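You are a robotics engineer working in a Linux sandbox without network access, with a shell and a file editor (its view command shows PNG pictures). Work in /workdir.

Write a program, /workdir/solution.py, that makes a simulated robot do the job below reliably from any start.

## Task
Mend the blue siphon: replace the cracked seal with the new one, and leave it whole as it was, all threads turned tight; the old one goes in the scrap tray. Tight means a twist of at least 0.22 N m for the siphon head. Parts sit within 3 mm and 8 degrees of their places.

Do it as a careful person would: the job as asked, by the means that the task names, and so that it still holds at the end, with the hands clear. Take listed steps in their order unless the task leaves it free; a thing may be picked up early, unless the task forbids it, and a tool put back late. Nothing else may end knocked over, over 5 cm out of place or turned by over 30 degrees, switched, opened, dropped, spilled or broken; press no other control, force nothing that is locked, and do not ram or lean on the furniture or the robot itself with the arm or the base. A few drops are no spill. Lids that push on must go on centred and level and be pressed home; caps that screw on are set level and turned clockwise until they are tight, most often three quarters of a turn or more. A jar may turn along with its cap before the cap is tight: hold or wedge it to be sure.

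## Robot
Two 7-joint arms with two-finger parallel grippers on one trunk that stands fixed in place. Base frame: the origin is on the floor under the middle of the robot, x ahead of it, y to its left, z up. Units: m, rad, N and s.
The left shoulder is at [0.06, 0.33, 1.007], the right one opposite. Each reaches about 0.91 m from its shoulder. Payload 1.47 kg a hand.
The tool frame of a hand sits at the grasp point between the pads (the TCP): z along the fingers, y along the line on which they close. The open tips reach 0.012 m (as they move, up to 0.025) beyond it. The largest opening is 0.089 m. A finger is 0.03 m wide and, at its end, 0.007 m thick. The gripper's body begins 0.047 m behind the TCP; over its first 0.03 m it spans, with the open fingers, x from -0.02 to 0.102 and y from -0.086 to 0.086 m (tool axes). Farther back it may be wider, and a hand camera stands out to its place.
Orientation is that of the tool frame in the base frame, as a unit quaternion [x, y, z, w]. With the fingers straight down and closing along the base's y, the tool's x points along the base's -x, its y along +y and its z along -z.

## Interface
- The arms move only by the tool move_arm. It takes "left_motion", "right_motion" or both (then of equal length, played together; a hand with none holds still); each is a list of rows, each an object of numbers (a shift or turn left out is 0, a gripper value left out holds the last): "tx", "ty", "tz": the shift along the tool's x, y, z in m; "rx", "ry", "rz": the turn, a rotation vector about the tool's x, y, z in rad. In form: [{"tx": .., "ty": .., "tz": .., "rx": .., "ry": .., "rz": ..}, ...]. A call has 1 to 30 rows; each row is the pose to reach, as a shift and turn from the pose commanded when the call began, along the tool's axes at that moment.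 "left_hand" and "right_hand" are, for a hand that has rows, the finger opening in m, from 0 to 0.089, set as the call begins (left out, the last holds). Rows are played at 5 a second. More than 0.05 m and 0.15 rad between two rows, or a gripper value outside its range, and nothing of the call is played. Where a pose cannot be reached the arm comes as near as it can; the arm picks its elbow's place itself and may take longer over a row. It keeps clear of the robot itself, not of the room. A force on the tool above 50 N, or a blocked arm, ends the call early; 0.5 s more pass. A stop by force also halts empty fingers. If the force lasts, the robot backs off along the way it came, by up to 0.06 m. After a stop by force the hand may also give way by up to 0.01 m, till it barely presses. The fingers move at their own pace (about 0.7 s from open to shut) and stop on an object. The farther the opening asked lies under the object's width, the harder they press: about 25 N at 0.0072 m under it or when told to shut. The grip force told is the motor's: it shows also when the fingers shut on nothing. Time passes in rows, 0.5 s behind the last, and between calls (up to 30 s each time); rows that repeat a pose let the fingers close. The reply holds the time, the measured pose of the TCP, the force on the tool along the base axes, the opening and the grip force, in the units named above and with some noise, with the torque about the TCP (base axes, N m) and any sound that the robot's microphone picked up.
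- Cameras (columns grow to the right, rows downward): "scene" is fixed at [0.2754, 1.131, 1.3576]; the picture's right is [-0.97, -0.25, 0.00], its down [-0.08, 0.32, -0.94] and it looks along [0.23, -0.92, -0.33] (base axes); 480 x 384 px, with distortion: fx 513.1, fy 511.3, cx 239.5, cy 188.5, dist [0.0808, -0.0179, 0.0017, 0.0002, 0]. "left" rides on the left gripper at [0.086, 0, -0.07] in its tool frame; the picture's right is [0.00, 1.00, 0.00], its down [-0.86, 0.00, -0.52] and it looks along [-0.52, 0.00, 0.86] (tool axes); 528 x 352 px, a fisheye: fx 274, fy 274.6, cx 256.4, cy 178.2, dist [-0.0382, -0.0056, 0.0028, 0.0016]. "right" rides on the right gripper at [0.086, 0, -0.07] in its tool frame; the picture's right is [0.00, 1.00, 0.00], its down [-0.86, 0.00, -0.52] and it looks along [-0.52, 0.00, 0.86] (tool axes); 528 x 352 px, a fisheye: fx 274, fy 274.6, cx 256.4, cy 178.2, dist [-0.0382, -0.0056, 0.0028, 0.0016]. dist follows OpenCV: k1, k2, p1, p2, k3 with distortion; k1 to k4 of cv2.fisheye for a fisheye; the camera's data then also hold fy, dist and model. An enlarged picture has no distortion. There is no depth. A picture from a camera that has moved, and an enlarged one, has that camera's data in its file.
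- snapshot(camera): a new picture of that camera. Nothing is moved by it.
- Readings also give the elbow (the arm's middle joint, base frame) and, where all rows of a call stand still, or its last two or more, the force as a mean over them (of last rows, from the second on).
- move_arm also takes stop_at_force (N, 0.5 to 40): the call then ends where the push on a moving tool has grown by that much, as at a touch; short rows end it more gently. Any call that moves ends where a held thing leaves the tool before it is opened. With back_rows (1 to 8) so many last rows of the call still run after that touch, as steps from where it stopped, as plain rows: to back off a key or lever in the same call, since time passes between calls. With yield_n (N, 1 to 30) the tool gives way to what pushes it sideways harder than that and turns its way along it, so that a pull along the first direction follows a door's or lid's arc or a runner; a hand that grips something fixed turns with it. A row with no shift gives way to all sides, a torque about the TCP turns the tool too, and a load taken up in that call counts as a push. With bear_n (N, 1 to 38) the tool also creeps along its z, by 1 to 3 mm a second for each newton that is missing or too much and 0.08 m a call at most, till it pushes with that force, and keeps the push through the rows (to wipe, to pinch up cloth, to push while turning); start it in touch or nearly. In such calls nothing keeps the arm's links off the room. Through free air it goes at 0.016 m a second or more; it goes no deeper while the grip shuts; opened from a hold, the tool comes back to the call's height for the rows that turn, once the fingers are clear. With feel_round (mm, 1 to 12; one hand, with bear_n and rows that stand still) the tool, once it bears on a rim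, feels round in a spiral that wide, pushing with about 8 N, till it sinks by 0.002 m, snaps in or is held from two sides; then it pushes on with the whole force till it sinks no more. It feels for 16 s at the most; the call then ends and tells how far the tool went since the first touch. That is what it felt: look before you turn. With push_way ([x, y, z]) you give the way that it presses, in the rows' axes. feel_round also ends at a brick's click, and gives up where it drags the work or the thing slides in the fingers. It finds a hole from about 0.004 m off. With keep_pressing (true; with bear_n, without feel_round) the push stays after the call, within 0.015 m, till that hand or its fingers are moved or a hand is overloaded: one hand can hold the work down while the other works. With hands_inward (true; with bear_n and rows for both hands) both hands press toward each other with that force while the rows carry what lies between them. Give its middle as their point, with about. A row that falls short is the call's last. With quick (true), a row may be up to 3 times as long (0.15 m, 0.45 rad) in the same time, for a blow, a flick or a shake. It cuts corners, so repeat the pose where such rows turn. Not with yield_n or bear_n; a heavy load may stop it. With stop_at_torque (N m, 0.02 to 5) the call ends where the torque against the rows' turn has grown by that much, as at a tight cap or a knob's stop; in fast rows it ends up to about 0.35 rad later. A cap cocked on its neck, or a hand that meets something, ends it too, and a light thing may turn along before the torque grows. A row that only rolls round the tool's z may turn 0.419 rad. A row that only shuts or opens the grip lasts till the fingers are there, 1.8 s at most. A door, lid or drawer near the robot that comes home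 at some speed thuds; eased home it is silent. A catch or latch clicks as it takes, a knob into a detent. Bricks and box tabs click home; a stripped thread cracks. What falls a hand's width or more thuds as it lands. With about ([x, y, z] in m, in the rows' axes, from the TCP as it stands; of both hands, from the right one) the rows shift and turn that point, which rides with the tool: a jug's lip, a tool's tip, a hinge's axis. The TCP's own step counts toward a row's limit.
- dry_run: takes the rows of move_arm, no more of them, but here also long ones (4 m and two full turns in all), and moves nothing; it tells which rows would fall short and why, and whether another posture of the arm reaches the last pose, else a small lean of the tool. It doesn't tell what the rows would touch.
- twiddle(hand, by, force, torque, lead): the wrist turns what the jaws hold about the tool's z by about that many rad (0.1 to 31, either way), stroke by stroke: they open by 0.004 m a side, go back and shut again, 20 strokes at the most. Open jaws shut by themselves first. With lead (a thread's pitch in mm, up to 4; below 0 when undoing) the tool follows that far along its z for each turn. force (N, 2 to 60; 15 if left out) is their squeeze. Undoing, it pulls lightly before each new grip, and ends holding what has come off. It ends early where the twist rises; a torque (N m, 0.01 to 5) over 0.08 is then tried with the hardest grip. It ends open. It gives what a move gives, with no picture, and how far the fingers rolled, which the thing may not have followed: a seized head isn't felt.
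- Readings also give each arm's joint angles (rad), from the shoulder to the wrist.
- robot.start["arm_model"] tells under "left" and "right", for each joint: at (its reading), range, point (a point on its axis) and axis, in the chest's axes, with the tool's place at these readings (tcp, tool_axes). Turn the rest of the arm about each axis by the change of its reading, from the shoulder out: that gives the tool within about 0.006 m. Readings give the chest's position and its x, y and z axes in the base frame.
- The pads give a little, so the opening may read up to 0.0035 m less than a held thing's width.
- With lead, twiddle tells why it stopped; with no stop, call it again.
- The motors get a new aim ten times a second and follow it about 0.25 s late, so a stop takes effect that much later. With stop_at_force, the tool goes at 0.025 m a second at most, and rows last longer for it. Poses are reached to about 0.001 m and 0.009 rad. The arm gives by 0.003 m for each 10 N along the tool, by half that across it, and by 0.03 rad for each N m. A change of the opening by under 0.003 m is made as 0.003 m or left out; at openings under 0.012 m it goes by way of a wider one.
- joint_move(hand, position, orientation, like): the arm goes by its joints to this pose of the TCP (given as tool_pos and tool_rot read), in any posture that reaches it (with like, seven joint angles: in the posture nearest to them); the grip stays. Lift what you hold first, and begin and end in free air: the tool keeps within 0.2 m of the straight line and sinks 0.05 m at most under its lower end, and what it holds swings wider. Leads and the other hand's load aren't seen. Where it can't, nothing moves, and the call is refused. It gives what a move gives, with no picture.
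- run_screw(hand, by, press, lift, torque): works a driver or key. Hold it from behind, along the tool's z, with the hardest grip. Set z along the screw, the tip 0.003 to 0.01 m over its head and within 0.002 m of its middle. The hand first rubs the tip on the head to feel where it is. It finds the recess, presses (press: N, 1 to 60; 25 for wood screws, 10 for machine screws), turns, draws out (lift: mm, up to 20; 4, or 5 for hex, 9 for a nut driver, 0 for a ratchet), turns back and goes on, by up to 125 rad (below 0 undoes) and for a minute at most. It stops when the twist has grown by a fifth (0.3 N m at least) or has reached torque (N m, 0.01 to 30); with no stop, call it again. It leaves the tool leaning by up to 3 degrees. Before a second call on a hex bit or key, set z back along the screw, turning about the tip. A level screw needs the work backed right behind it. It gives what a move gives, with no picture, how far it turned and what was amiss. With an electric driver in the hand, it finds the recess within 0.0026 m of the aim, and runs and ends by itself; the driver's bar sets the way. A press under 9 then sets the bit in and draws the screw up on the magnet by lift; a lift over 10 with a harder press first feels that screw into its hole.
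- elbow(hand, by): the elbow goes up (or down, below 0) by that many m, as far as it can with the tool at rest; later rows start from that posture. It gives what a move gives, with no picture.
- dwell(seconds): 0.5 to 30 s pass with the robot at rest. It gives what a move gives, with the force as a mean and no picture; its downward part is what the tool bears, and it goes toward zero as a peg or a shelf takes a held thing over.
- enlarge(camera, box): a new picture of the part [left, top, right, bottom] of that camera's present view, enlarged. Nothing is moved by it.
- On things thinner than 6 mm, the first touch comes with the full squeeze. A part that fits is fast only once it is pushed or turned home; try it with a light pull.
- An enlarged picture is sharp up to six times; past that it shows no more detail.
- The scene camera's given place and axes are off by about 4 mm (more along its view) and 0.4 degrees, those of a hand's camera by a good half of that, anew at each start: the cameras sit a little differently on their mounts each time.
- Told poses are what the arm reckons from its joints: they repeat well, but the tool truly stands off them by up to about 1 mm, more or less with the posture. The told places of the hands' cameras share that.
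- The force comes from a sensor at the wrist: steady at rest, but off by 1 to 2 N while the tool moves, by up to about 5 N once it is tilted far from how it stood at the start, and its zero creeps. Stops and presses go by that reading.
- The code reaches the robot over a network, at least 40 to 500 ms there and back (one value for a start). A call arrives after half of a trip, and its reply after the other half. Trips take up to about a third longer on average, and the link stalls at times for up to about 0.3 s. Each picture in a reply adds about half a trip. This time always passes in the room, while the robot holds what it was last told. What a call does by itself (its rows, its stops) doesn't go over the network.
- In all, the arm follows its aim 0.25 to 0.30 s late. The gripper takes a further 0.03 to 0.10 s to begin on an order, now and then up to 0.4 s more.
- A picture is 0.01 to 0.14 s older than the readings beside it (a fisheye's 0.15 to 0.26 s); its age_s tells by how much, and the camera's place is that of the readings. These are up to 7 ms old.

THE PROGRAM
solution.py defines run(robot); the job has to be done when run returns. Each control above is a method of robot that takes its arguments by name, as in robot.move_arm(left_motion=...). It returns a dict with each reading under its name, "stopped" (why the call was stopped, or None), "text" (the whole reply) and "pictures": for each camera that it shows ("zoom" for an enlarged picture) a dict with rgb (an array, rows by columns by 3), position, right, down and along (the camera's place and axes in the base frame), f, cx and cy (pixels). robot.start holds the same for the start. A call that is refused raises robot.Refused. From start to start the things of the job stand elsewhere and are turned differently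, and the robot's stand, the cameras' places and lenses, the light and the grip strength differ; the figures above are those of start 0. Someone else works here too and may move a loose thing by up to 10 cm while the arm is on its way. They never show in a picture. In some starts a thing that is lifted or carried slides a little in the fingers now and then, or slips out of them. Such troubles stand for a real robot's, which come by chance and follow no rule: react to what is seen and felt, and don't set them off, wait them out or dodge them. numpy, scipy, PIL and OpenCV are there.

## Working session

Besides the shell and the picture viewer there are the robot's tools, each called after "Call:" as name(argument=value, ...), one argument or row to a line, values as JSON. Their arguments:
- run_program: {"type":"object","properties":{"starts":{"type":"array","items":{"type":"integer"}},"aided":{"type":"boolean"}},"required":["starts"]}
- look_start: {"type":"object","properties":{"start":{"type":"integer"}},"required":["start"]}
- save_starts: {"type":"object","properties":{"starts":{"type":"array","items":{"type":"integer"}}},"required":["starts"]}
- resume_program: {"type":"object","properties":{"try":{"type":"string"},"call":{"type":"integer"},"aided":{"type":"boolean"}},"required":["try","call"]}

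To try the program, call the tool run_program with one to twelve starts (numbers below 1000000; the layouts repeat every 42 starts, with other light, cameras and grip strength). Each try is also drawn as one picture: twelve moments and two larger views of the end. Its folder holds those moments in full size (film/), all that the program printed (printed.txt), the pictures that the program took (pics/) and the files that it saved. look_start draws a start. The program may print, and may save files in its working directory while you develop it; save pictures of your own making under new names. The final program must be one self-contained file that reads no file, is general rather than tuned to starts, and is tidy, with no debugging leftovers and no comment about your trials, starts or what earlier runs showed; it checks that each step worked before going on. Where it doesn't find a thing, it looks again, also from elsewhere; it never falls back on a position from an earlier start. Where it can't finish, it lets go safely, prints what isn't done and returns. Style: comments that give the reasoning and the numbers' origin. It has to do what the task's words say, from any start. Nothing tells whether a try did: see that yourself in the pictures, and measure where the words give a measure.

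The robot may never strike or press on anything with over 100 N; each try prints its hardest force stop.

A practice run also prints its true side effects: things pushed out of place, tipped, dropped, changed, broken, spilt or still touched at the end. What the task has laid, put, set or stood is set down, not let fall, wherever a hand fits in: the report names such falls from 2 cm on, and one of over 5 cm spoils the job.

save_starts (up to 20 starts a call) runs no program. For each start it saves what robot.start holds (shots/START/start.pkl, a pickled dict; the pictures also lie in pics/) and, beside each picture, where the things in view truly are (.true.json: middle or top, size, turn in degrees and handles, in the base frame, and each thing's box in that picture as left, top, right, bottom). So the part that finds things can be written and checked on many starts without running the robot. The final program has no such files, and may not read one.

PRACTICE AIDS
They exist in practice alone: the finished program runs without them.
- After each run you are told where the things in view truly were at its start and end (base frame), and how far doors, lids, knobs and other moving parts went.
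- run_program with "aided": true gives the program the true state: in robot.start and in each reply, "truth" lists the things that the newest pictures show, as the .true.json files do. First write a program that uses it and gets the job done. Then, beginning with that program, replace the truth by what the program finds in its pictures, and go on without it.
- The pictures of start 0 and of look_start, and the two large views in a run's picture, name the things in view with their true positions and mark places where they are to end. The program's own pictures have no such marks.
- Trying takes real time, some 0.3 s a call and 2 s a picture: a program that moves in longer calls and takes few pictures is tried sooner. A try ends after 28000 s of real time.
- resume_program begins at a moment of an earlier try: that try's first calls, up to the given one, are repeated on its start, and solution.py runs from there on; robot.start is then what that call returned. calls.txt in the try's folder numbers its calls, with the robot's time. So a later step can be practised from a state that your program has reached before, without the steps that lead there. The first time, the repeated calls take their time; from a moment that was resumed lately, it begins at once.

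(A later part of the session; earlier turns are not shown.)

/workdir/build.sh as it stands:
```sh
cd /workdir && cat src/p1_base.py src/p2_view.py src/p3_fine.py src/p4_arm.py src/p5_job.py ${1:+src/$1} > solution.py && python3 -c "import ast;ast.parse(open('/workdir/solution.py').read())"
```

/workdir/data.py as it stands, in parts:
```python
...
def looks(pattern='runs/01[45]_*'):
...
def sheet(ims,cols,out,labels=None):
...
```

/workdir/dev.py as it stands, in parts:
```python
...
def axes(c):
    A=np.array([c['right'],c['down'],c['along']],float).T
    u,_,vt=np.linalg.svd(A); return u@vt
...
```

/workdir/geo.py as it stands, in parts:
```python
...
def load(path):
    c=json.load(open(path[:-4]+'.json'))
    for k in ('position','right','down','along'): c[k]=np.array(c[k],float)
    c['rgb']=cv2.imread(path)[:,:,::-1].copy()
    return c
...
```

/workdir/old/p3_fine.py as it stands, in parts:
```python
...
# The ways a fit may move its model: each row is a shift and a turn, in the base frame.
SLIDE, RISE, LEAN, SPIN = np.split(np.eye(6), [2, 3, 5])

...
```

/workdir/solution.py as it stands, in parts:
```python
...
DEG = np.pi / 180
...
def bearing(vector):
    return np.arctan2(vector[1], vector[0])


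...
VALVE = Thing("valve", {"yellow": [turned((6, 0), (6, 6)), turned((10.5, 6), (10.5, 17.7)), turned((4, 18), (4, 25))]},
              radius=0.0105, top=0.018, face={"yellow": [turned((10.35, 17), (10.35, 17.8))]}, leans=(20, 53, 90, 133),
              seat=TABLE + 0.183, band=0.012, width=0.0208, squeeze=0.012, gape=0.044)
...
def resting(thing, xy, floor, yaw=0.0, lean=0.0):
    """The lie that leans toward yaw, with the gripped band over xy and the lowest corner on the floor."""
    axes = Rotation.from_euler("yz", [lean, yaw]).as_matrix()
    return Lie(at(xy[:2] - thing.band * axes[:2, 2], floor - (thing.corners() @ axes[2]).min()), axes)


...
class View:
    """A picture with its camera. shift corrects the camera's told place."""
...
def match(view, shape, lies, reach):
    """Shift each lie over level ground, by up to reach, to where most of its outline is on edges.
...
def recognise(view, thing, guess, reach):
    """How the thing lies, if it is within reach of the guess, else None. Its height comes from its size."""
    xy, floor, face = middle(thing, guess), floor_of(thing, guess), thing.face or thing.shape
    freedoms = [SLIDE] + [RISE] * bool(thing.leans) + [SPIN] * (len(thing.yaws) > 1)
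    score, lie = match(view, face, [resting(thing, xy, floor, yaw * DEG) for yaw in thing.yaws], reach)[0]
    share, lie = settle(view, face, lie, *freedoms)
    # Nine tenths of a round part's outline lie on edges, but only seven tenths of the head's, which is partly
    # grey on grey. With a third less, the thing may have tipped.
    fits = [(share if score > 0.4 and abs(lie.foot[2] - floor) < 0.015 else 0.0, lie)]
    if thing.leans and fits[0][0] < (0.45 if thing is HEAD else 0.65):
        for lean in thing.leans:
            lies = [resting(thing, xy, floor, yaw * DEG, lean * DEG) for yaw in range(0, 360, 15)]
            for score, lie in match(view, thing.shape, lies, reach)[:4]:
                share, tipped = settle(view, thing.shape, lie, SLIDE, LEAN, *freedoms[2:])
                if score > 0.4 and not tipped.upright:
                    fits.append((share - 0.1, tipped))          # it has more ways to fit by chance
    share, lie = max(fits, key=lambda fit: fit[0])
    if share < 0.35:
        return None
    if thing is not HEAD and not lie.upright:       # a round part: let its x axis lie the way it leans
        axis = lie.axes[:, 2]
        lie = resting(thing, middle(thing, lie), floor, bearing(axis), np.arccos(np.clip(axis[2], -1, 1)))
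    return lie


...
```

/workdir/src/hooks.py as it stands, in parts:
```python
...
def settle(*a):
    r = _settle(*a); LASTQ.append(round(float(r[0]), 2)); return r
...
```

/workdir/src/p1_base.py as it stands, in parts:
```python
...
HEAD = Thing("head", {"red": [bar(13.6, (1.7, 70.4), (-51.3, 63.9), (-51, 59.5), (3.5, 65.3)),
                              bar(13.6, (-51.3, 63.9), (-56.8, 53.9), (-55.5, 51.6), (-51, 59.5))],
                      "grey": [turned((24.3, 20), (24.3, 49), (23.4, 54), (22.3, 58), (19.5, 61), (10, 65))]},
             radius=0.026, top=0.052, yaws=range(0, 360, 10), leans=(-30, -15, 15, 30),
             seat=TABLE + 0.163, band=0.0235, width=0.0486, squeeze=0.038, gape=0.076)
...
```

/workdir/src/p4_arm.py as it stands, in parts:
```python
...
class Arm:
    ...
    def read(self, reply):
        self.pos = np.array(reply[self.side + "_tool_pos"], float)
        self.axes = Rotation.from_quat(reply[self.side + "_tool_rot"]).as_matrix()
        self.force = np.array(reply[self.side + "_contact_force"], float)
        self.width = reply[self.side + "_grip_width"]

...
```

```bash
cd /workdir && sed -n 421,1000p src/p5_job.py; cat src/hooks.py; cat t10.py data.py
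```

```text
        self.lies[part] = resting(part, middle(part, lie), floor, yaw_of(lie.axes))
        # A seal springs back by 0.006; this opening frees it and still fits into the tray.
        arm.fingers(part.gape if part is HEAD else part.width + 0.016)
        arm.go(raised(arm.pose, HOVER + (0.02 if part is HEAD else 0.0)), step=0.01)

    def set_aside(self, arm):
        """Stand the load on the table, as nearly upright as the hand can turn it."""
        wanted = righting_tilt(arm.grip.axes[:, 2])
        tilt = table_tilt(wanted)

        def yaws(point):
            outward = np.mean(arm.yaw_range(point))
            if tilt > 30 * DEG:         # the wrist bends this far with the fingers pointing away from the robot
                return outward + np.arange(-40, 41, 10) * DEG
            if abs(wanted - tilt) > 20 * DEG:       # it will lie again: let it lie crosswise, within easy reach
                return outward + np.array([-90, 90]) * DEG
            return None

        xy, yaw = self.free_spot(arm, arm.load, tilt, yaws)
        self.lower(arm, xy, TABLE, yaw, tilt)
        self.let_go(arm, TABLE)

    def put_in_tray(self, arm):
        xy = self.find(arm, TRAY).foot
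        stances = self.stances(arm, arm.load, resting(arm.load, xy, LINER), arm.grip_tilt)
        if not stances:
            return self.set_aside(arm)
        self.lower(arm, xy, LINER, stances[0][1].yaw, arm.grip_tilt)
        self.let_go(arm, LINER)

    def put_in_flask(self, arm):
        part, tilt = arm.load, righting_tilt(arm.grip.axes[:, 2])
        stances = self.stances(arm, part, resting(part, self.flask, part.seat), tilt)
        if stances:
            self.find_flask(arm, stances[0][1].yaw)
            stances = self.stances(arm, part, resting(part, self.flask, part.seat), tilt)
        if not stances:
            return self.set_aside(arm)
        short = self.lower(arm, self.flask, part.seat, stances[0][1].yaw, tilt, aimed=True)
        self.note("short", short)
        self.let_go(arm, part.seat)

    def at_goal(self, part, goal):
        if goal == "flask":
            return part in self.stack
        support = self.support(middle(part, self.lies[part]))
        return support == "tray" if goal == "tray" else support != "flask"

    def move(self, part, goal):
        """Bring a loose part to its goal: "table", "tray" or "flask"."""
        for _ in range(10):
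            if self.at_goal(part, goal):
                return
            lie = self.lies[part]
            # Only what stands upright on the table is gripped truly enough to go into the flask.
            stage = goal
            if goal == "flask" and not (lie.upright and self.support(lie.foot) != "flask"):
                stage = "table"
            arm, pose = self.choose_hand(part, stage)
            try:
                if not self.take(arm, part, pose):
                    continue
                arm.grip_tilt = pose.tilt
                {"table": self.set_aside, "tray": self.put_in_tray, "flask": self.put_in_flask}[stage](arm)
                self.find(arm, part)
            except Dropped:
                self.recover()
            lie = self.lies[part]
            if goal == "flask" and lie.upright and abs(lie.foot[2] - part.seat) < 0.001 and apart(
                    lie.foot, self.flask) < 0.002:
                self.stack.append(part)
        if not self.at_goal(part, goal):
            raise Unfinished(f"the {part.name} could not be brought to the {goal}")

    def note(self, *a):
        pass

    # Holding the flask -----------------------------------------------------------------------------------

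    def neck_pose(self, yaw, back=0.0):
        # 0.003 short of the axis, the camera under the hand stays 0.005 off the flask's body.
        return Pose(at(self.flask - (0.003 + back) * heading(yaw), NECK_GRIP), yaw, -90 * DEG)

    def holding_yaw(self):
        """The bearing along which the holder reaches for the neck: from its own side, clear of the rest."""
        holder = self.holder
        straight = bearing(at(self.flask, 0) - holder.shoulder)
        options = []
        for swing in np.arange(30, 91, 5) * DEG:
            yaw = holder.wound(at(self.flask, 0), straight - holder.sign * swing)
            way = [self.neck_pose(yaw, back) for back in np.arange(0, 0.13, 0.02)]
            gap = clearance(way, hand_balls(0.075), self.columns("flask", "table", *self.stack), self.board).min()
            if gap > 0 and holder.slack(way[0]) > 0.01:
                options.append((100 * max(0.015 - gap, 0) + 100 * max(0.05 - holder.slack(way[0]), 0)
                                + abs(swing - 55 * DEG) + 3 * max(abs(wrap(yaw)) - 75 * DEG, 0), yaw))
        if not options:
            raise Unfinished("there is no way to the flask's neck for the holding hand")
        return min(options)[1]

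    def hold_flask(self, look_yaw=None):
        """The holder grips the neck; the turner's camera guides it and then measures the held flask."""
        holder = self.holder
        self.park(holder)
        self.find_flask(self.turner, look_yaw)
        for _ in range(3):
            yaw, before = self.holding_yaw(), self.flask
            self.holding = True
            stopped = (holder.go(raised(self.neck_pose(yaw, 0.2), 0.08), opening=0.075)
                       or holder.go(self.neck_pose(yaw, 0.09)))
            self.find_flask(self.turner, look_yaw)
            if not (stopped or apart(before, self.flask) > 0.02 or holder.go(self.neck_pose(yaw, 0.07))
                    or holder.go(self.neck_pose(yaw), step=0.005, stop_at_force=5)):
                holder.fingers(NECK_WIDTH - 0.012)
                if abs(holder.width - NECK_WIDTH) < 0.005:
                    self.find_flask(self.turner, look_yaw)
                    return
            self.let_flask_go()
            self.find_flask(self.turner, look_yaw)
        raise Unfinished("the flask's neck could not be gripped")

    def let_flask_go(self):
        if not self.holding:
            return
        holder, start = self.holder, self.holder.pose
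        self.holding = False
        holder.fingers(0.075)
        back = at(-heading(start.yaw), 0.0)
        holder.go(start._replace(pos=start.pos + 0.09 * back), step=0.02)
        holder.go(raised(start._replace(pos=start.pos + 0.2 * back), 0.08))
        holder.go(self.rest_pose(holder))

    # The thread ------------------------------------------------------------------------------------------

    def turn_head(self, turn):
        """Note that the head has turned, anticlockwise above 0, and followed its thread."""
        lie = self.lies[HEAD]
        self.undone += turn
        self.lies[HEAD] = resting(HEAD, lie.foot, HEAD.seat + LOOSE * np.clip(self.undone / THREAD, 0, 1),
                                  yaw_of(lie.axes) + turn)

    def grip_head(self, which):
        """Grip the head on the flask, at the lowest (0) or the highest (-1) yaw that suits."""
        turner = self.turner
        for _ in range(3):
            lie = self.lies[HEAD]
            pose = grip_pose(HEAD, lie, self.grip_yaws(turner, HEAD, lie)[which], 0.0)
            turner.go(raised(pose, 0.06)._replace(yaw=turner.pose.yaw))
            turner.go(raised(pose, 0.06))
            if self.close_on(turner, HEAD, pose):
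                return
            self.find_flask(turner)
        raise Unfinished("the head could not be gripped")

    def stroke(self, turn, **options):
        """Turn the gripped head, following the thread. Returns why the stroke stopped early, or None."""
        turner, start = self.turner, self.turner.pose
        rise = LOOSE * (np.clip((self.undone + turn) / THREAD, 0, 1) - np.clip(self.undone / THREAD, 0, 1))
        stopped = turner.go(Pose(start.pos + rise * UP, start.yaw + turn, 0.0), free=False, **options)
        self.turn_head(turner.pose.yaw - start.yaw)
        return stopped

    def leave_head(self):
        """Let the head go, and see by its lever how far it has really turned: it may slip in the fingers."""
        turner, lie = self.turner, self.lies[HEAD]
        turner.fingers(HEAD.gape)
        turner.go(raised(turner.pose, 0.06), step=0.02)
        view = turner.close_up(lie.place(HEAD.top * UP), 0.07)
        lies = [resting(HEAD, lie.foot, lie.foot[2], yaw_of(lie.axes) + slip * DEG) for slip in range(-90, 91, 10)]
        share, seen = settle(view, HEAD.shape, match(view, HEAD.shape, lies, 0.005)[0][1], SLIDE, SPIN)
        self.note("slip", share, wrap(yaw_of(seen.axes) - yaw_of(lie.axes)) / DEG)
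        if share > 0.3:
            self.turn_head(wrap(yaw_of(seen.axes) - yaw_of(lie.axes)))

    def take_head_off(self):
        turner = self.turner
        self.park(self.holder)
        turner.fingers(HEAD.gape)
        self.hold_flask()
        if self.first_yaw is None:
            self.first_yaw = yaw_of(self.lies[HEAD].axes)
        high = turner.yaw_range(at(self.flask, 0), 12 * DEG)[1]
        for _ in range(14):         # a stroke is half a turn or more, so this is twice the thread
            self.grip_head(0)
            self.stroke(min(high - turner.pose.yaw, max(THREAD + 45 * DEG - self.undone, 60 * DEG)))
            if self.undone > THREAD + 20 * DEG:
                # A light pull shows whether the thread has let go.
                seated = turner.pose
                if not turner.go(raised(seated, 0.005), step=0.001, free=False, stop_at_force=4):
                    turner.go(seated, step=0.002, free=False, stop_at_force=4)
                    break
                turner.go(seated, free=False)
            self.leave_head()
        else:
            raise Unfinished("the head doesn't come off")
        self.let_flask_go()
        try:
            self.lift(turner, HEAD)
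            self.set_aside(turner)
            self.find(turner, HEAD)
        except Dropped:
            self.recover()
        self.move(HEAD, "table")

    def set_head_on(self):
        """Fetch the head and set it on the thread's start. True with it there, still gripped, and the flask held."""
        turner, lie = self.turner, self.lies[HEAD]
        # The thread takes the head at any yaw and is tight THREAD later: so this yaw ends as the first one was.
        turn = self.first_yaw + THREAD - yaw_of(lie.axes)
        low, high = turner.yaw_range(at(self.flask, 0), 12 * DEG)
        yaws = [yaw + np.array([0, -15, 15]) * DEG for yaw in self.grip_yaws(turner, HEAD, lie)]
        stances = [(cost + 3 * abs(np.sin(pose.yaw - yaw_of(lie.axes))), pose) for cost, pose in
                   self.stances(turner, HEAD, lie, 0.0, np.concatenate(yaws))
                   if low + 15 * DEG < turner.wound(at(self.flask, 0), pose.yaw + turn) < high - 5 * DEG]
        if not (lie.upright and stances):
            arm, pose = self.choose_hand(HEAD, "table")
            if self.take(arm, HEAD, pose):
                self.set_aside(arm)
                self.find(arm, HEAD)
            return False
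        if not self.take(turner, HEAD, min(stances, key=lambda stance: stance[0])[1]):
            return False
        yaw = turner.wound(at(self.flask, 0), turner.pose.yaw + self.first_yaw + THREAD - yaw_of(turner.carried().axes))
        self.hold_flask(yaw)
        if self.stack[-1] is VALVE and self.sag(turner) < 0.006:
            short = self.lower(turner, self.flask, HEAD.seat + LOOSE, yaw, 0.0, aimed=True)
            self.note("short", short)
            # On the rim of the neck, the head stands 0.006 too high.
            if short > 0.003:
                short -= self.sag(turner)
            if 0.003 < short < 0.009:
                turner.feel_round(0.003, 10)
                short = turner.carried().foot[2] - HEAD.seat - LOOSE
                self.note("felt", short)
            if short < 0.003:
                self.lies[HEAD] = resting(HEAD, self.flask, HEAD.seat + LOOSE, yaw_of(turner.carried().axes))
                self.stack.append(HEAD)
                self.undone, turner.load = THREAD, None
                return True
            turner.go(raised(turner.pose, 0.06), step=0.005)
        self.let_flask_go()
        self.set_aside(turner)
        self.find(turner, HEAD)
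        return False

    def screw_head_down(self):
        """Turn the gripped head until the twist rises. True if that was at the thread's end."""
        turner = self.turner
        low = turner.yaw_range(at(self.flask, 0), 12 * DEG)[0]
        stopped = None
        for _ in range(12):
            # The twist builds up over the last 28 degrees, by 0.0135 N m each. These are turned slowly, so that
            # the stop at 0.3 N m, which takes effect 0.25 s late, leaves about 0.35: well over the 0.22 asked.
            fast = min(turner.pose.yaw - low, self.undone - 45 * DEG)
            if fast > DEG:
                stopped = self.stroke(-fast, stop_at_torque=0.3)
            slow = min(turner.pose.yaw - low, self.undone + 45 * DEG)
            if not stopped and slow > DEG:
                stopped = self.stroke(-slow, stop_at_torque=0.3, turn_step=0.04)
            self.leave_head()
            self.note("undone", self.undone / DEG, stopped)
            if stopped or self.undone < -40 * DEG:
                break
            self.grip_head(-1)
        self.let_flask_go()
        return bool(stopped) and self.undone < 60 * DEG

    def put_head_on(self):
        for _ in range(6):
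            try:
                if self.set_head_on():
                    if self.screw_head_down():
                        return
                    self.take_head_off()
            except Dropped:
                self.recover()
            self.move(HEAD, "table")
            self.move(VALVE, "flask")
        raise Unfinished("the head could not be screwed on tight")

    def mend(self):
        self.survey()
        self.turner, self.holder = sorted(self.arms, key=lambda arm: apart(arm.shoulder, self.flask))
        self.take_head_off()
        self.move(VALVE, "table")
        self.move(OLD_SEAL, "tray")
        self.move(NEW_SEAL, "flask")
        self.move(VALVE, "flask")
        self.put_head_on()
        self.find(self.turner, HEAD)
        for arm in self.arms:
            self.park(arm)


def run(robot):
    Job(robot).mend()


# ======== practice only ========
import json, traceback, time
np.set_printoptions(precision=1, suppress=True, linewidth=220)
TRUE_NAME = {"head": "siphon head", "valve": "brass valve", "cracked seal": "cracked seal", "new seal": "new seal", "flask": "siphon flask", "scrap tray": "scrap tray"}
MID = {"head": .035, "valve": .0125, "cracked seal": .009, "new seal": .009, "flask": -.074, "scrap tray": .014}
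class Spy:
    def __init__(s, r):
        s._r = r; s.start = r.start; s.truth = {}; s.n = 0; s.log = open("moves.txt", "w"); s.ev = open("log.txt", "w"); s.looks = []; s._note(r.start); s.fresh = []; s.Refused = r.Refused
    def _note(s, rep):
        for t in rep.get("truth", []): s.truth[t["name"]] = t
    def say(s, *a):
        line = " ".join(("%.2f" % x if isinstance(x, float) else str(x)) for x in (s.n,) + a)
        s.ev.write(line + "\n"); s.ev.flush()
    def __getattr__(s, name):
        f = getattr(s._r, name)
        def g(**kw):
            rep = f(**kw); s.n += 1; s._note(rep); s.fresh = [t["name"] for t in rep.get("truth", [])]
            if name == "move_arm":
                h = "left" if "left_motion" in kw else "right"
                R = Rotation.from_quat(rep[h + "_tool_rot"]).as_matrix()
                extra = [k for k in rep if "joints allow" not in k and not k.startswith(('left_', 'right_', 'chest', 'time', 'stopped', 'text', 'truth', 'pictures', 'arm_model'))]
                line = f"{s.n} t{rep['time']} {h[0]} n{len(kw[h+'_motion'])} {rep[h+'_tool_pos']} yaw {np.degrees(np.arctan2(-R[0,1],R[1,1])):.1f} tilt {np.degrees(np.arctan2(R[2,0],-R[2,2])):.1f} F{rep[h+'_contact_force']} T{rep[h+'_ft_torque']} w{rep[h+'_grip_width']} {rep[h+'_gripper_force']} q{rep[h+'_joint angles']} el{rep[h+'_elbow']} {(rep['stopped'] or '')[:200]} {[(k, rep[k]) for k in extra]}"
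                s.log.write(line + "\n"); s.log.flush()
                if extra or (rep["stopped"] and "stop_at_force" not in kw): s.say("  !", h, (rep["stopped"] or "")[:200], [(k, rep[k]) for k in extra])
            return rep
        return g
_look = Bench.look
def look(self, arm, thing, guess, pose):
    view, lie = _look(self, arm, thing, guess, pose); r = self.robot
    t = r.truth.get(TRUE_NAME[thing.name]) if TRUE_NAME[thing.name] in r.fresh else None
    r.looks.append(dict(call=r.n, side=arm.side, kind=thing.name, tag="top", guess=guess.foot.tolist(), gaxes=guess.axes.tolist(), truth=t, pos=arm.pos.tolist(), axes=arm.axes.tolist(), cam=list(map(float, view.picture["position"])), b=None if arm.camera_error is None else arm.camera_error.tolist()))
    json.dump(r.looks, open("looks.json", "w"))
    if lie is None: r.say("look", arm.side[0], thing.name, "NONE", t and (t["centre"], t.get("tilt")))
    else:
        c = lie.place(MID[thing.name] * UP)
        r.say("look", arm.side[0], thing.name, "yaw %.0f" % (arm.pose.yaw / DEG), c * 1000, "y %.1f lean %.0f" % (yaw_of(lie.axes) / DEG, np.arccos(min(lie.axes[2, 2], 1)) / DEG), "q", LASTQ[-1:], "dguess", (lie.foot - guess.foot) * 1000, *(("err", (c - t["centre"]) * 1000, t["yaw"], t.get("tilt")) if t else ()))
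    return view, lie
Bench.look = look
LASTQ = []
_settle = settle
def settle(*a):
    r = _settle(*a); LASTQ.append(round(float(r[0]), 2)); return r
def logged(cls, name, show=lambda self, res: res):
    f = getattr(cls, name)
    def g(self, *a, **k):
        res = f(self, *a, **k)
        self.robot.say(name, *[getattr(x, "name", getattr(x, "side", x if isinstance(x, str) else "")) for x in a], "->", show(self, res)); return res
    setattr(cls, name, g)
logged(Bench, "calibrate", lambda s, r: [a.camera_error if a.camera_error is None else a.camera_error * 1000 for a in s.arms])
logged(Bench, "scan", lambda s, r: r and r.foot * 1000)
logged(Job, "choose_hand", lambda s, r: (r[0].side, round(r[1].yaw / DEG), round(r[1].tilt / DEG)))
logged(Job, "take"); logged(Job, "move"); logged(Job, "recover"); logged(Job, "set_head_on"); logged(Job, "screw_head_down")
logged(Job, "sag", lambda s, r: (round(r * 1000, 1), LASTQ[-1]))
logged(Job, "lower", lambda s, r: [round(r * 1000, 1)] + [((a.carried().foot[:2] - s.flask) * 1000) for a in s.arms if a.load and apart(a.pos, s.flask) < .02])
Job.note = lambda self, *a: self.robot.say(*a)
def run(robot):
    j = Job(Spy(robot))
    try:
        j.mend(); print("done", j.robot.n)
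    except Exception as e:
        print("FAILED", j.robot.n, repr(e)); j.robot.say(traceback.format_exc())
from data import *
import solution as S
from solution import *
import sys,time
np.set_printoptions(precision=2,suppress=True,linewidth=200)
TH={'valve':VALVE,'new seal':NEW_SEAL,'cracked seal':OLD_SEAL,'head':HEAD,'neck':NECK}
H={'valve':0.0125,'new seal':0.009,'cracked seal':0.009,'head':0.035,'neck':-0.074}
for kind in TH:
    R=[];t0=time.time()
    for l in looks():
        if l['kind']!=kind or l['tag']!='top': continue
        t=np.array(l['truth']['centre']); v=View(load(l['png'])); th=TH[kind]
        floor=l['z']-th.top
        if kind=='head' and t[2]>.9: floor=min(t[2]-.035,.912)
        lie=recognise(v,th,resting(th,np.array(l['guess']),floor),.035 if kind=='head' else .025)
        if lie is None or not lie.upright or l['truth']['tilt']>3 or apart(lie.foot,t)>.007: print(' ',kind,l['run'],l['call'],'true',t,l['truth']['tilt'],'off guess %.0f'%(1000*apart(t,l['guess'])),lie and (lie.place(H[kind]*UP)*1000,round(np.arccos(min(1,lie.axes[2,2]))/DEG)),max(S.LASTQ))
        else: R.append(S.LASTQ[0])
        S.LASTQ.clear()
    print(kind,len(R),np.percentile(R,[0,10,50]),time.time()-t0)
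import json, glob, os, numpy as np, cv2
from geo import load
def looks(pattern='runs/01[45]_*'):
    out=[]
    for d in sorted(glob.glob(pattern)):
        if not os.path.exists(d+'/looks.json'): continue
        L=json.load(open(d+'/looks.json'))
        zs=sorted(glob.glob(d+'/pics/*_zoom.png'), key=lambda p:int(os.path.basename(p).split('_')[0]))
        L=[l for l in L if l['cam'] is not None]
        for l,z in zip(L,zs):
            c=json.load(open(z[:-4]+'.json'))
            assert np.allclose(c['position'],l['cam'],atol=2e-4),(z,c['position'],l['cam'])
            l['png']=z; l['run']=d.split('start')[1]; out.append(l)
    return out
def sheet(ims,cols,out,labels=None):
    h=max(i.shape[0] for i in ims); w=max(i.shape[1] for i in ims)
    rows=(len(ims)+cols-1)//cols
    S=np.zeros((rows*h,cols*w,3),np.uint8)
    for k,i in enumerate(ims):
        i=np.ascontiguousarray(np.clip(i,0,255).astype(np.uint8))
        if i.ndim==2: i=cv2.cvtColor(i,cv2.COLOR_GRAY2RGB)
        if labels: cv2.putText(i,labels[k],(2,12),0,0.42,(0,255,0),1)
        S[k//cols*h:k//cols*h+i.shape[0],k%cols*w:k%cols*w+i.shape[1]]=i
    cv2.imwrite(out,S[:,:,::-1])
```

```bash
cd /workdir && python3 - <<'E'
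import re
p='src/p3_fine.py'; s=open(p).read()
s=s.replace("share, tipped = settle(view, thing.shape, lie, SLIDE, LEAN, *freedoms[2:])","share, tipped = settle(view, thing.shape, lie, SLIDE, LEAN, SPIN)")
s=s.replace("(0.45 if thing is HEAD else 0.65)","(0.55 if thing is HEAD else 0.65)")
open(p,'w').write(s)
E
sh build.sh hooks.py && time python3 t10.py
```

```text
  valve 13 170 true [ 0.4  -0.01  0.75] 0 off guess 73 None 0.0
  valve 3 170 true [0.56 0.15 0.75] 91 off guess 21 (array([558.52, 148.35, 750.75]), 93) 0.85
  valve 3 172 true [0.56 0.15 0.75] 91 off guess 0 (array([556.39, 146.96, 749.37]), 0) 0.5
  valve 3 181 true [0.56 0.15 0.75] 91 off guess 1 (array([555.36, 146.9 , 748.74]), 0) 0.49
  valve 3 190 true [0.56 0.15 0.75] 91 off guess 1 (array([556.07, 146.94, 748.84]), 0) 0.5
  valve 3 199 true [0.56 0.15 0.75] 91 off guess 0 (array([556.71, 146.7 , 748.85]), 0) 0.51
  valve 15 169 true [ 0.53 -0.2   0.75] 2 off guess 73 (array([ 592.55, -212.15,  751.35]), 0) 1.0
valve 39 [0.76 0.79 0.97] 7.789061784744263
new seal 25 [0.79 0.86 1.  ] 2.688624620437622
cracked seal 14 [0.87 0.88 0.95] 1.429311752319336
  head 37 218 true [ 0.61 -0.1   0.95] 32 off guess 17 (array([ 611.64, -104.91,  950.07]), 33) 0.82
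  head 37 220 true [ 0.61 -0.1   0.95] 32 off guess 0 (array([ 613.32, -105.22,  949.91]), 32) 0.86
  head 37 224 true [ 0.61 -0.1   0.95] 32 off guess 0 (array([ 612.38, -104.61,  949.94]), 32) 0.85
  head 37 229 true [ 0.62 -0.1   0.95] 33 off guess 11 None 0.36
  head 37 244 true [ 0.63 -0.12  0.95] 31 off guess 14 (array([ 630.92, -114.16,  949.68]), 30) 0.72
  head 37 246 true [ 0.63 -0.12  0.95] 31 off guess 0 (array([ 631.2 , -112.95,  949.99]), 31) 0.86
  head 4 214 true [0.52 0.14 0.94] 19 off guess 7 (array([517.12, 135.34, 944.78]), 20) 0.76
  head 4 218 true [0.52 0.14 0.94] 19 off guess 0 (array([517.86, 136.71, 944.51]), 19) 0.68
head 103 [0.45 0.61 0.73] 92.54274034500122
neck 13 [0.6  0.61 0.77] 0.890216588973999
real	1m45.892s
user	1m32.198s
sys	0m12.841s
```

```bash
cd /workdir && cat > t11.py <<'E'
from data import *
import solution as S
from solution import *
np.set_printoptions(precision=2,suppress=True,linewidth=200)
ims=[]
for l in looks():
    if l['kind']!='valve' or l['run']!='3' or l['call'] not in (170,172,181): continue
    t=np.array(l['truth']['centre']); v=View(load(l['png'])); th=VALVE
    floor=l['z']-th.top
    print(l['call'],l['tag'],floor,t, v.position)
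    ims.append(v.rgb)
    for lean in th.leans:
        lies = [resting(th, np.array(l['guess']), floor, yaw * DEG, lean * DEG) for yaw in range(0, 360, 15)]
        for score, lie in match(v, th.shape, lies, .025)[:4]:
            share,tp=settle(v, th.shape, lie, SLIDE, LEAN, SPIN)
            share2,tp2=settle(v, th.shape, lie, SLIDE, SPIN)
            print('  ',lean,'%.2f'%score,'%.0f'%(bearing(lie.axes[:,2])/DEG),'share %.2f lean %.0f'%(share,np.arccos(tp.axes[2,2])/DEG),'fixed %.2f'%share2)
sheet(ims,3,'/tmp/a.png')
E
python3 t11.py
```

```text
170 top 0.74 [0.56 0.15 0.75] [0.56 0.11 0.89]
   20 0.84 -15 share 0.35 lean 16 fixed 0.31
   20 0.82 15 share 0.32 lean 28 fixed 0.35
   20 0.82 0 share 0.00 lean 15 fixed 0.31
   20 0.82 -30 share 0.24 lean 5 fixed 0.32
   53 0.82 15 share 0.00 lean 53 fixed 0.28
   53 0.81 0 share 0.00 lean 53 fixed 0.30
   53 0.79 -120 share 0.00 lean 53 fixed 0.24
   53 0.78 -150 share 0.00 lean 53 fixed 0.31
   90 0.85 15 share 0.85 lean 93 fixed 0.83
   90 0.77 30 share 0.00 lean 90 fixed 0.81
   90 0.73 -165 share 0.00 lean 90 fixed 0.43
   90 0.68 75 share 0.00 lean 94 fixed 0.19
   133 0.80 75 share 0.00 lean 133 fixed 0.28
   133 0.80 -165 share 0.00 lean 133 fixed 0.33
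   133 0.79 30 share 0.00 lean 133 fixed 0.25
   133 0.78 45 share 0.41 lean 143 fixed 0.25
172 top 0.74 [0.56 0.15 0.75] [0.58 0.12 0.89]
   20 0.83 -15 share 0.36 lean 15 fixed 0.41
   20 0.83 -120 share 0.00 lean 12 fixed 0.38
   20 0.82 -30 share 0.34 lean 24 fixed 0.36
   20 0.82 -45 share 0.00 lean 9 fixed 0.37
   53 0.84 15 share 0.00 lean 60 fixed 0.28
   53 0.81 -150 share 0.00 lean 50 fixed 0.42
   53 0.81 0 share 0.00 lean 53 fixed 0.32
   53 0.79 30 share 0.00 lean 48 fixed 0.30
   90 0.85 15 share 0.00 lean 89 fixed 0.79
   90 0.81 30 share 0.00 lean 90 fixed 0.86
   90 0.73 -165 share 0.00 lean 90 fixed 0.35
   90 0.67 -150 share 0.00 lean 90 fixed 0.36
   133 0.81 -165 share 0.00 lean 133 fixed 0.31
   133 0.80 30 share 0.00 lean 133 fixed 0.28
   133 0.79 75 share 0.46 lean 148 fixed 0.29
   133 0.79 180 share 0.00 lean 127 fixed 0.31
181 top 0.74 [0.56 0.15 0.75] [0.58 0.12 0.89]
   20 0.84 -15 share 0.47 lean 13 fixed 0.34
   20 0.83 15 share 0.32 lean 15 fixed 0.38
   20 0.82 -30 share 0.31 lean 17 fixed 0.37
   20 0.82 -45 share 0.00 lean 13 fixed 0.34
   53 0.84 15 share 0.00 lean 61 fixed 0.27
   53 0.82 0 share 0.00 lean 53 fixed 0.28
   53 0.81 -150 share 0.41 lean 51 fixed 0.38
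   53 0.79 -30 share 0.00 lean 53 fixed 0.36
   90 0.85 15 share 0.00 lean 90 fixed 0.76
   90 0.81 30 share 0.00 lean 90 fixed 0.77
   90 0.74 -165 share 0.00 lean 90 fixed 0.37
   90 0.67 -150 share 0.00 lean 90 fixed 0.35
   133 0.81 -165 share 0.00 lean 133 fixed 0.32
   133 0.80 30 share 0.00 lean 133 fixed 0.23
   133 0.79 75 share 0.46 lean 148 fixed 0.29
   133 0.79 45 share 0.00 lean 133 fixed 0.23
```

View /tmp/a.png

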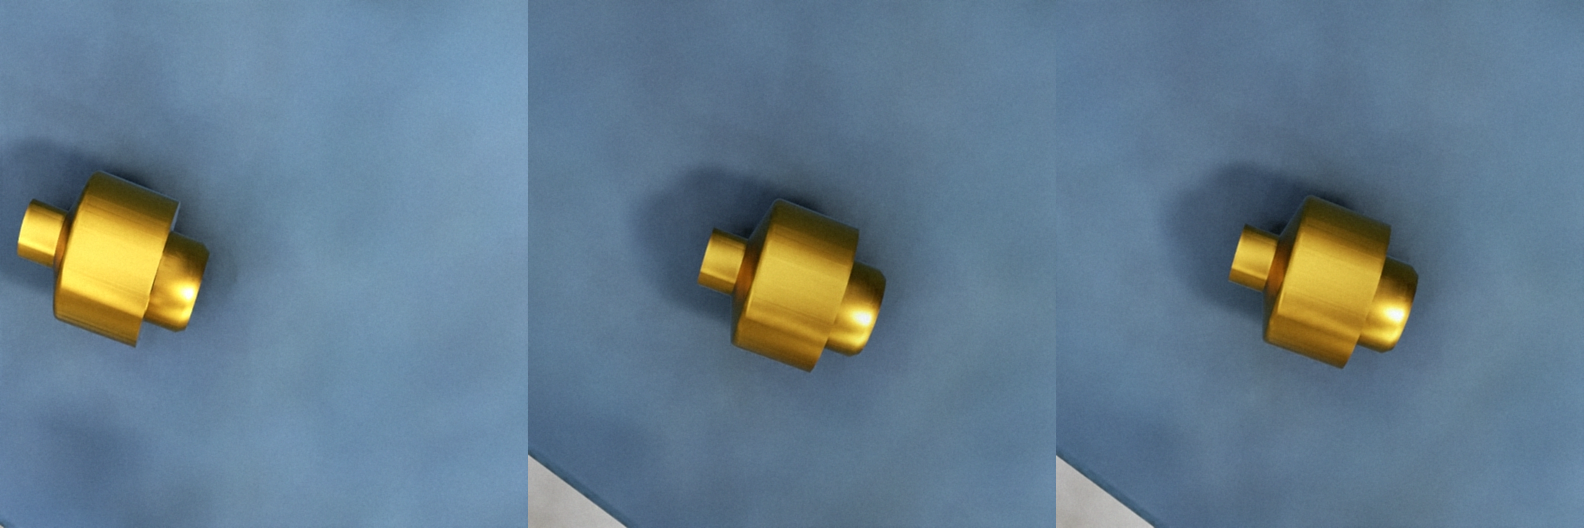

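```bash
cd /workdir && python3 - <<'E'
p='src/p3_fine.py'; s=open(p).read()
s=s.replace("""                share, tipped = settle(view, thing.shape, lie, SLIDE, LEAN, SPIN)
""","""                # A round part looks the same however it is turned about its own axis.
                turns = np.c_[np.zeros((3, 3)), lie.axes.T][:3 if thing is HEAD else 2]
                share, tipped = settle(view, thing.shape, lie, SLIDE, turns)
""")
s=s.replace("SLIDE, RISE, LEAN, SPIN = np.split(np.eye(6), [2, 3, 5])","SLIDE, RISE, SPIN = np.eye(6)[:2], np.eye(6)[2:3], np.eye(6)[5:]")
open(p,'w').write(s)
E
sh build.sh hooks.py && sed -i 's/^for kind in TH:/for kind in (sys.argv[1:] or TH):/' t10.py && time python3 t10.py valve
```

```text
  valve 13 170 true [ 0.4  -0.01  0.75] 0 off guess 73 None 0.0
  valve 3 170 true [0.56 0.15 0.75] 91 off guess 21 (array([558.53, 148.34, 750.76]), 93) 0.8
  valve 3 172 true [0.56 0.15 0.75] 91 off guess 0 (array([558.66, 148.63, 750.66]), 89) 0.86
  valve 3 181 true [0.56 0.15 0.75] 91 off guess 1 (array([557.77, 148.48, 750.64]), 89) 0.78
  valve 3 190 true [0.56 0.15 0.75] 91 off guess 1 (array([558.52, 148.53, 750.67]), 88) 0.84
  valve 3 199 true [0.56 0.15 0.75] 91 off guess 0 (array([559.14, 148.31, 750.69]), 88) 0.82
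  valve 15 169 true [ 0.53 -0.2   0.75] 2 off guess 73 (array([ 592.55, -212.15,  751.35]), 0) 1.0
valve 39 [0.76 0.79 0.97] 8.06766128540039
real	0m8.558s
user	0m7.459s
sys	0m1.240s
```

Call:
run_program(
  starts=[8],
  aided=true,
)

```text
start 8: the program ran to its end; ended at 364 s after 205 calls; force stops 0; side effects: none; picture: runs/020_start8/film.png
truly, at the start (base frame, m): siphon flask middle [0.562, 0.044, 0.829], turned -99.0 degrees; new seal middle [0.625, -0.095, 0.753], turned -107.0 degrees; siphon head middle [0.562, 0.043, 0.938], turned -99.0 degrees; scrap top [0.716, 0.032, 0.744], turned -80.0 degrees
truly, at the end (base frame, m): siphon flask middle [0.561, 0.044, 0.829], turned -98.0 degrees; new seal middle [0.562, 0.044, 0.92], turned -111.0 degrees; brass valve middle [0.561, 0.044, 0.936], turned -82.0 degrees; siphon head middle [0.542, -0.104, 0.775], turned -89.0 degrees; cracked seal middle [0.717, 0.033, 0.753], turned -173.0 degrees; scrap top [0.716, 0.032, 0.744], turned -80.0 degrees; spares dish middle [0.625, -0.094, 0.746], turned -107.0 degrees; grate bar middle [0.534, -0.33, 0.757], turned 0.0 degrees; grate bar middle [0.57, -0.33, 0.757], turned 0.0 degrees; grate bar middle [0.606, -0.33, 0.757], turned 0.0 degrees; grate bar middle [0.642, -0.33, 0.757], turned 0.0 degrees; bar rest middle [0.66, -0.33, 0.746], turned -90.0 degrees; grate bar middle [0.678, -0.33, 0.757], turned 0.0 degrees; grate bar middle [0.714, -0.33, 0.757], turned 0.0 degrees; scrap tray middle [0.716, 0.032, 0.754], turned -80.0 degrees; grate bar middle [0.75, -0.33, 0.757], turned 0.0 degrees
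FAILED 205 Unfinished('neither hand has the reach and the room to move the head')
```

```bash
cd /workdir && cat runs/020_start8/log.txt
```

```text
5 look l head yaw 0 [561.3  44.5 939.7] y -98.9 lean 0 q [0.83] dguess [-10.7   0.5   1.7] err [-0.7  1.5  1.7] -99.00 0
8 look l head yaw 180 [564.   42.9 939.1] y -99.1 lean 0 q [0.66] dguess [ 2.5 -1.6  1.1] err [ 2.  -0.1  1.1] -99.00 0
11 look l head yaw 0 [561.2  44.7 939.9] y -98.6 lean 0 q [0.67] dguess [-0.4  0.2  1.9] err [-0.8  1.7  1.9] -99.00 0
11 calibrate left head   -> [array([-1.4, -0.9,  1.5]), None]
13 look l head yaw 0 [562.5  42.8 938.4] y -98.4 lean 0 q [0.66] dguess [ 0.9 -1.7  0.4] err [ 0.5 -0.2  0.4] -99.00 0
17 look l head yaw 0 [562.6  43.3 938.4] y -98.7 lean 0 q [0.68] dguess [0.1 0.6 0.4] err [0.6 0.3 0.4] -99.00 0
22 look l head yaw 0 [562.3  43.5 939. ] y -98.5 lean 0 q [0.66] dguess [-0.4  0.1  1. ] err [1.3 0.5 1. ] -99.00 0
32 slip 0.70 -0.60
43 slip 0.54 -0.19
54 slip 0.68 1.06
65 slip 0.57 -0.57
76 slip 0.70 0.22
98 lower left     -> [np.float64(-0.8)]
102 look l head yaw 262 [ 513.3 -164.4  775.2] y -87.5 lean 0 q [0.79] dguess [ 1.1 -0.5  0.2] err [ 1.3 -0.4  0.2] -88.00 0
102 move head table -> None
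102 choose_hand valve table -> ('left', 260, 0)
105 look l valve yaw 260 [562.2  45.1 940.4] y -0.0 lean 0 q [0.82] dguess [-0.3  1.7  4.9] err [0.2 1.1 5.4] -98.00 0
112 take left valve  -> True
117 lower left     -> [np.float64(-0.2)]
123 look l valve yaw 226 [505.5 135.3 753. ] y -0.0 lean 0 q [1.0] dguess [ 1.1 -0.8  0.5] err [1.5 0.3 1. ] -92.00 0
123 move valve table -> None
123 choose_hand cracked seal tray -> ('left', 230, 4)
127 look l cracked seal yaw 230 [562.8  42.7 920.6] y -0.0 lean 0 q [0.77] dguess [ 0.6 -2.4  0.6] err [ 1.8 -1.3  0.6] -98.00 0
134 take left cracked seal  -> True
136 look l scrap tray yaw 210 [716.3  32.8 754. ] y 10.2 lean 0 q [0.74] dguess [ 4.3 -3.2  0. ] err [0.3 0.8 0. ] -80.00 0
140 lower left     -> [np.float64(0.4)]
144 look l cracked seal yaw 156 [718.2  33.5 753.1] y -0.0 lean 0 q [0.98] dguess [0.9 1.2 0.1] err [1.2 0.5 0.1] -173.00 0
144 move cracked seal tray -> None
144 choose_hand new seal flask -> ('left', 173, 0)
149 look l new seal yaw 153 [625.4 -94.8 753.5] y -0.0 lean 0 q [1.0] dguess [-2.6  1.2  0.5] err [0.4 0.2 0.5] -107.00 0
158 take left new seal  -> True
161 look l flask yaw 170 [562.3  43.9 829. ] y -0.0 lean 0 q [0.7] dguess [-0.4  1.4  0. ] err [ 1.3 -0.1  0. ] -98.00 0
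168 lower left     -> [np.float64(-0.1), array([ 0.2, -0.8])]
168 short -0.00
172 look l new seal yaw 170 [562.1  44.5 920.1] y -0.0 lean 0 q [1.0] dguess [-0.4  1.2  0.1] err [0.1 0.5 0.1] -111.00 0
172 move new seal flask -> None
172 choose_hand valve flask -> ('left', 266, 0)
175 look l valve yaw 226 [504.8 134.6 752.5] y -0.0 lean 0 q [1.0] dguess [-0.6 -0.6 -0. ] err [ 0.8 -0.4  0.5] -92.00 0
184 take left valve  -> True
187 look l new seal yaw 270 [562.5  43.3 920.5] y -0.0 lean 0 q [0.97] dguess [ 0.4 -1.2  0.5] err [ 0.5 -0.7  0.5] -111.00 0
194 lower left     -> [np.float64(5.8), array([ 0.1, -0.1])]
194 short 0.01
198 look l valve yaw 271 [561.3  41.8 933.3] y -0.0 lean 0 q [1.0] dguess [-1.2 -1.3 -2.2] err [ 0.3 -2.2 -2.7] -82.00 0
198 move valve flask -> None
201 look l head NONE ([0.542, -0.104, 0.775], 0)
203 scan left head    -> [ 542.8 -100.4  740. ]
205 look l head yaw 272 [ 542.6 -103.6  775.5] y -88.6 lean 0 q [0.76] dguess [-0.2 -3.2  0.5] err [0.6 0.4 0.5] -89.00 0
205 take left head  -> False
205 set_head_on -> False
205 move head table -> None
205 move valve flask -> None
205 Traceback (most recent call last):
  File "solution.py", line 1443, in run
    j.mend(); print("done", j.robot.n)
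    ~~~~~~^^
  File "solution.py", line 1375, in mend
    self.put_head_on()
    ~~~~~~~~~~~~~~~~^^
  File "solution.py", line 1357, in put_head_on
    if self.set_head_on():
       ~~~~~~~~~~~~~~~~^^
  File "solution.py", line 1430, in g
    res = f(self, *a, **k)
  File "solution.py", line 1302, in set_head_on
    arm, pose = self.choose_hand(HEAD, "table")
                ~~~~~~~~~~~~~~~~^^^^^^^^^^^^^^^
  File "solution.py", line 1430, in g
    res = f(self, *a, **k)
  File "solution.py", line 981, in choose_hand
    raise Unfinished(f"neither hand has the reach and the room to move the {part.name}")
<run_path>.Unfinished: neither hand has the reach and the room to move the head
```

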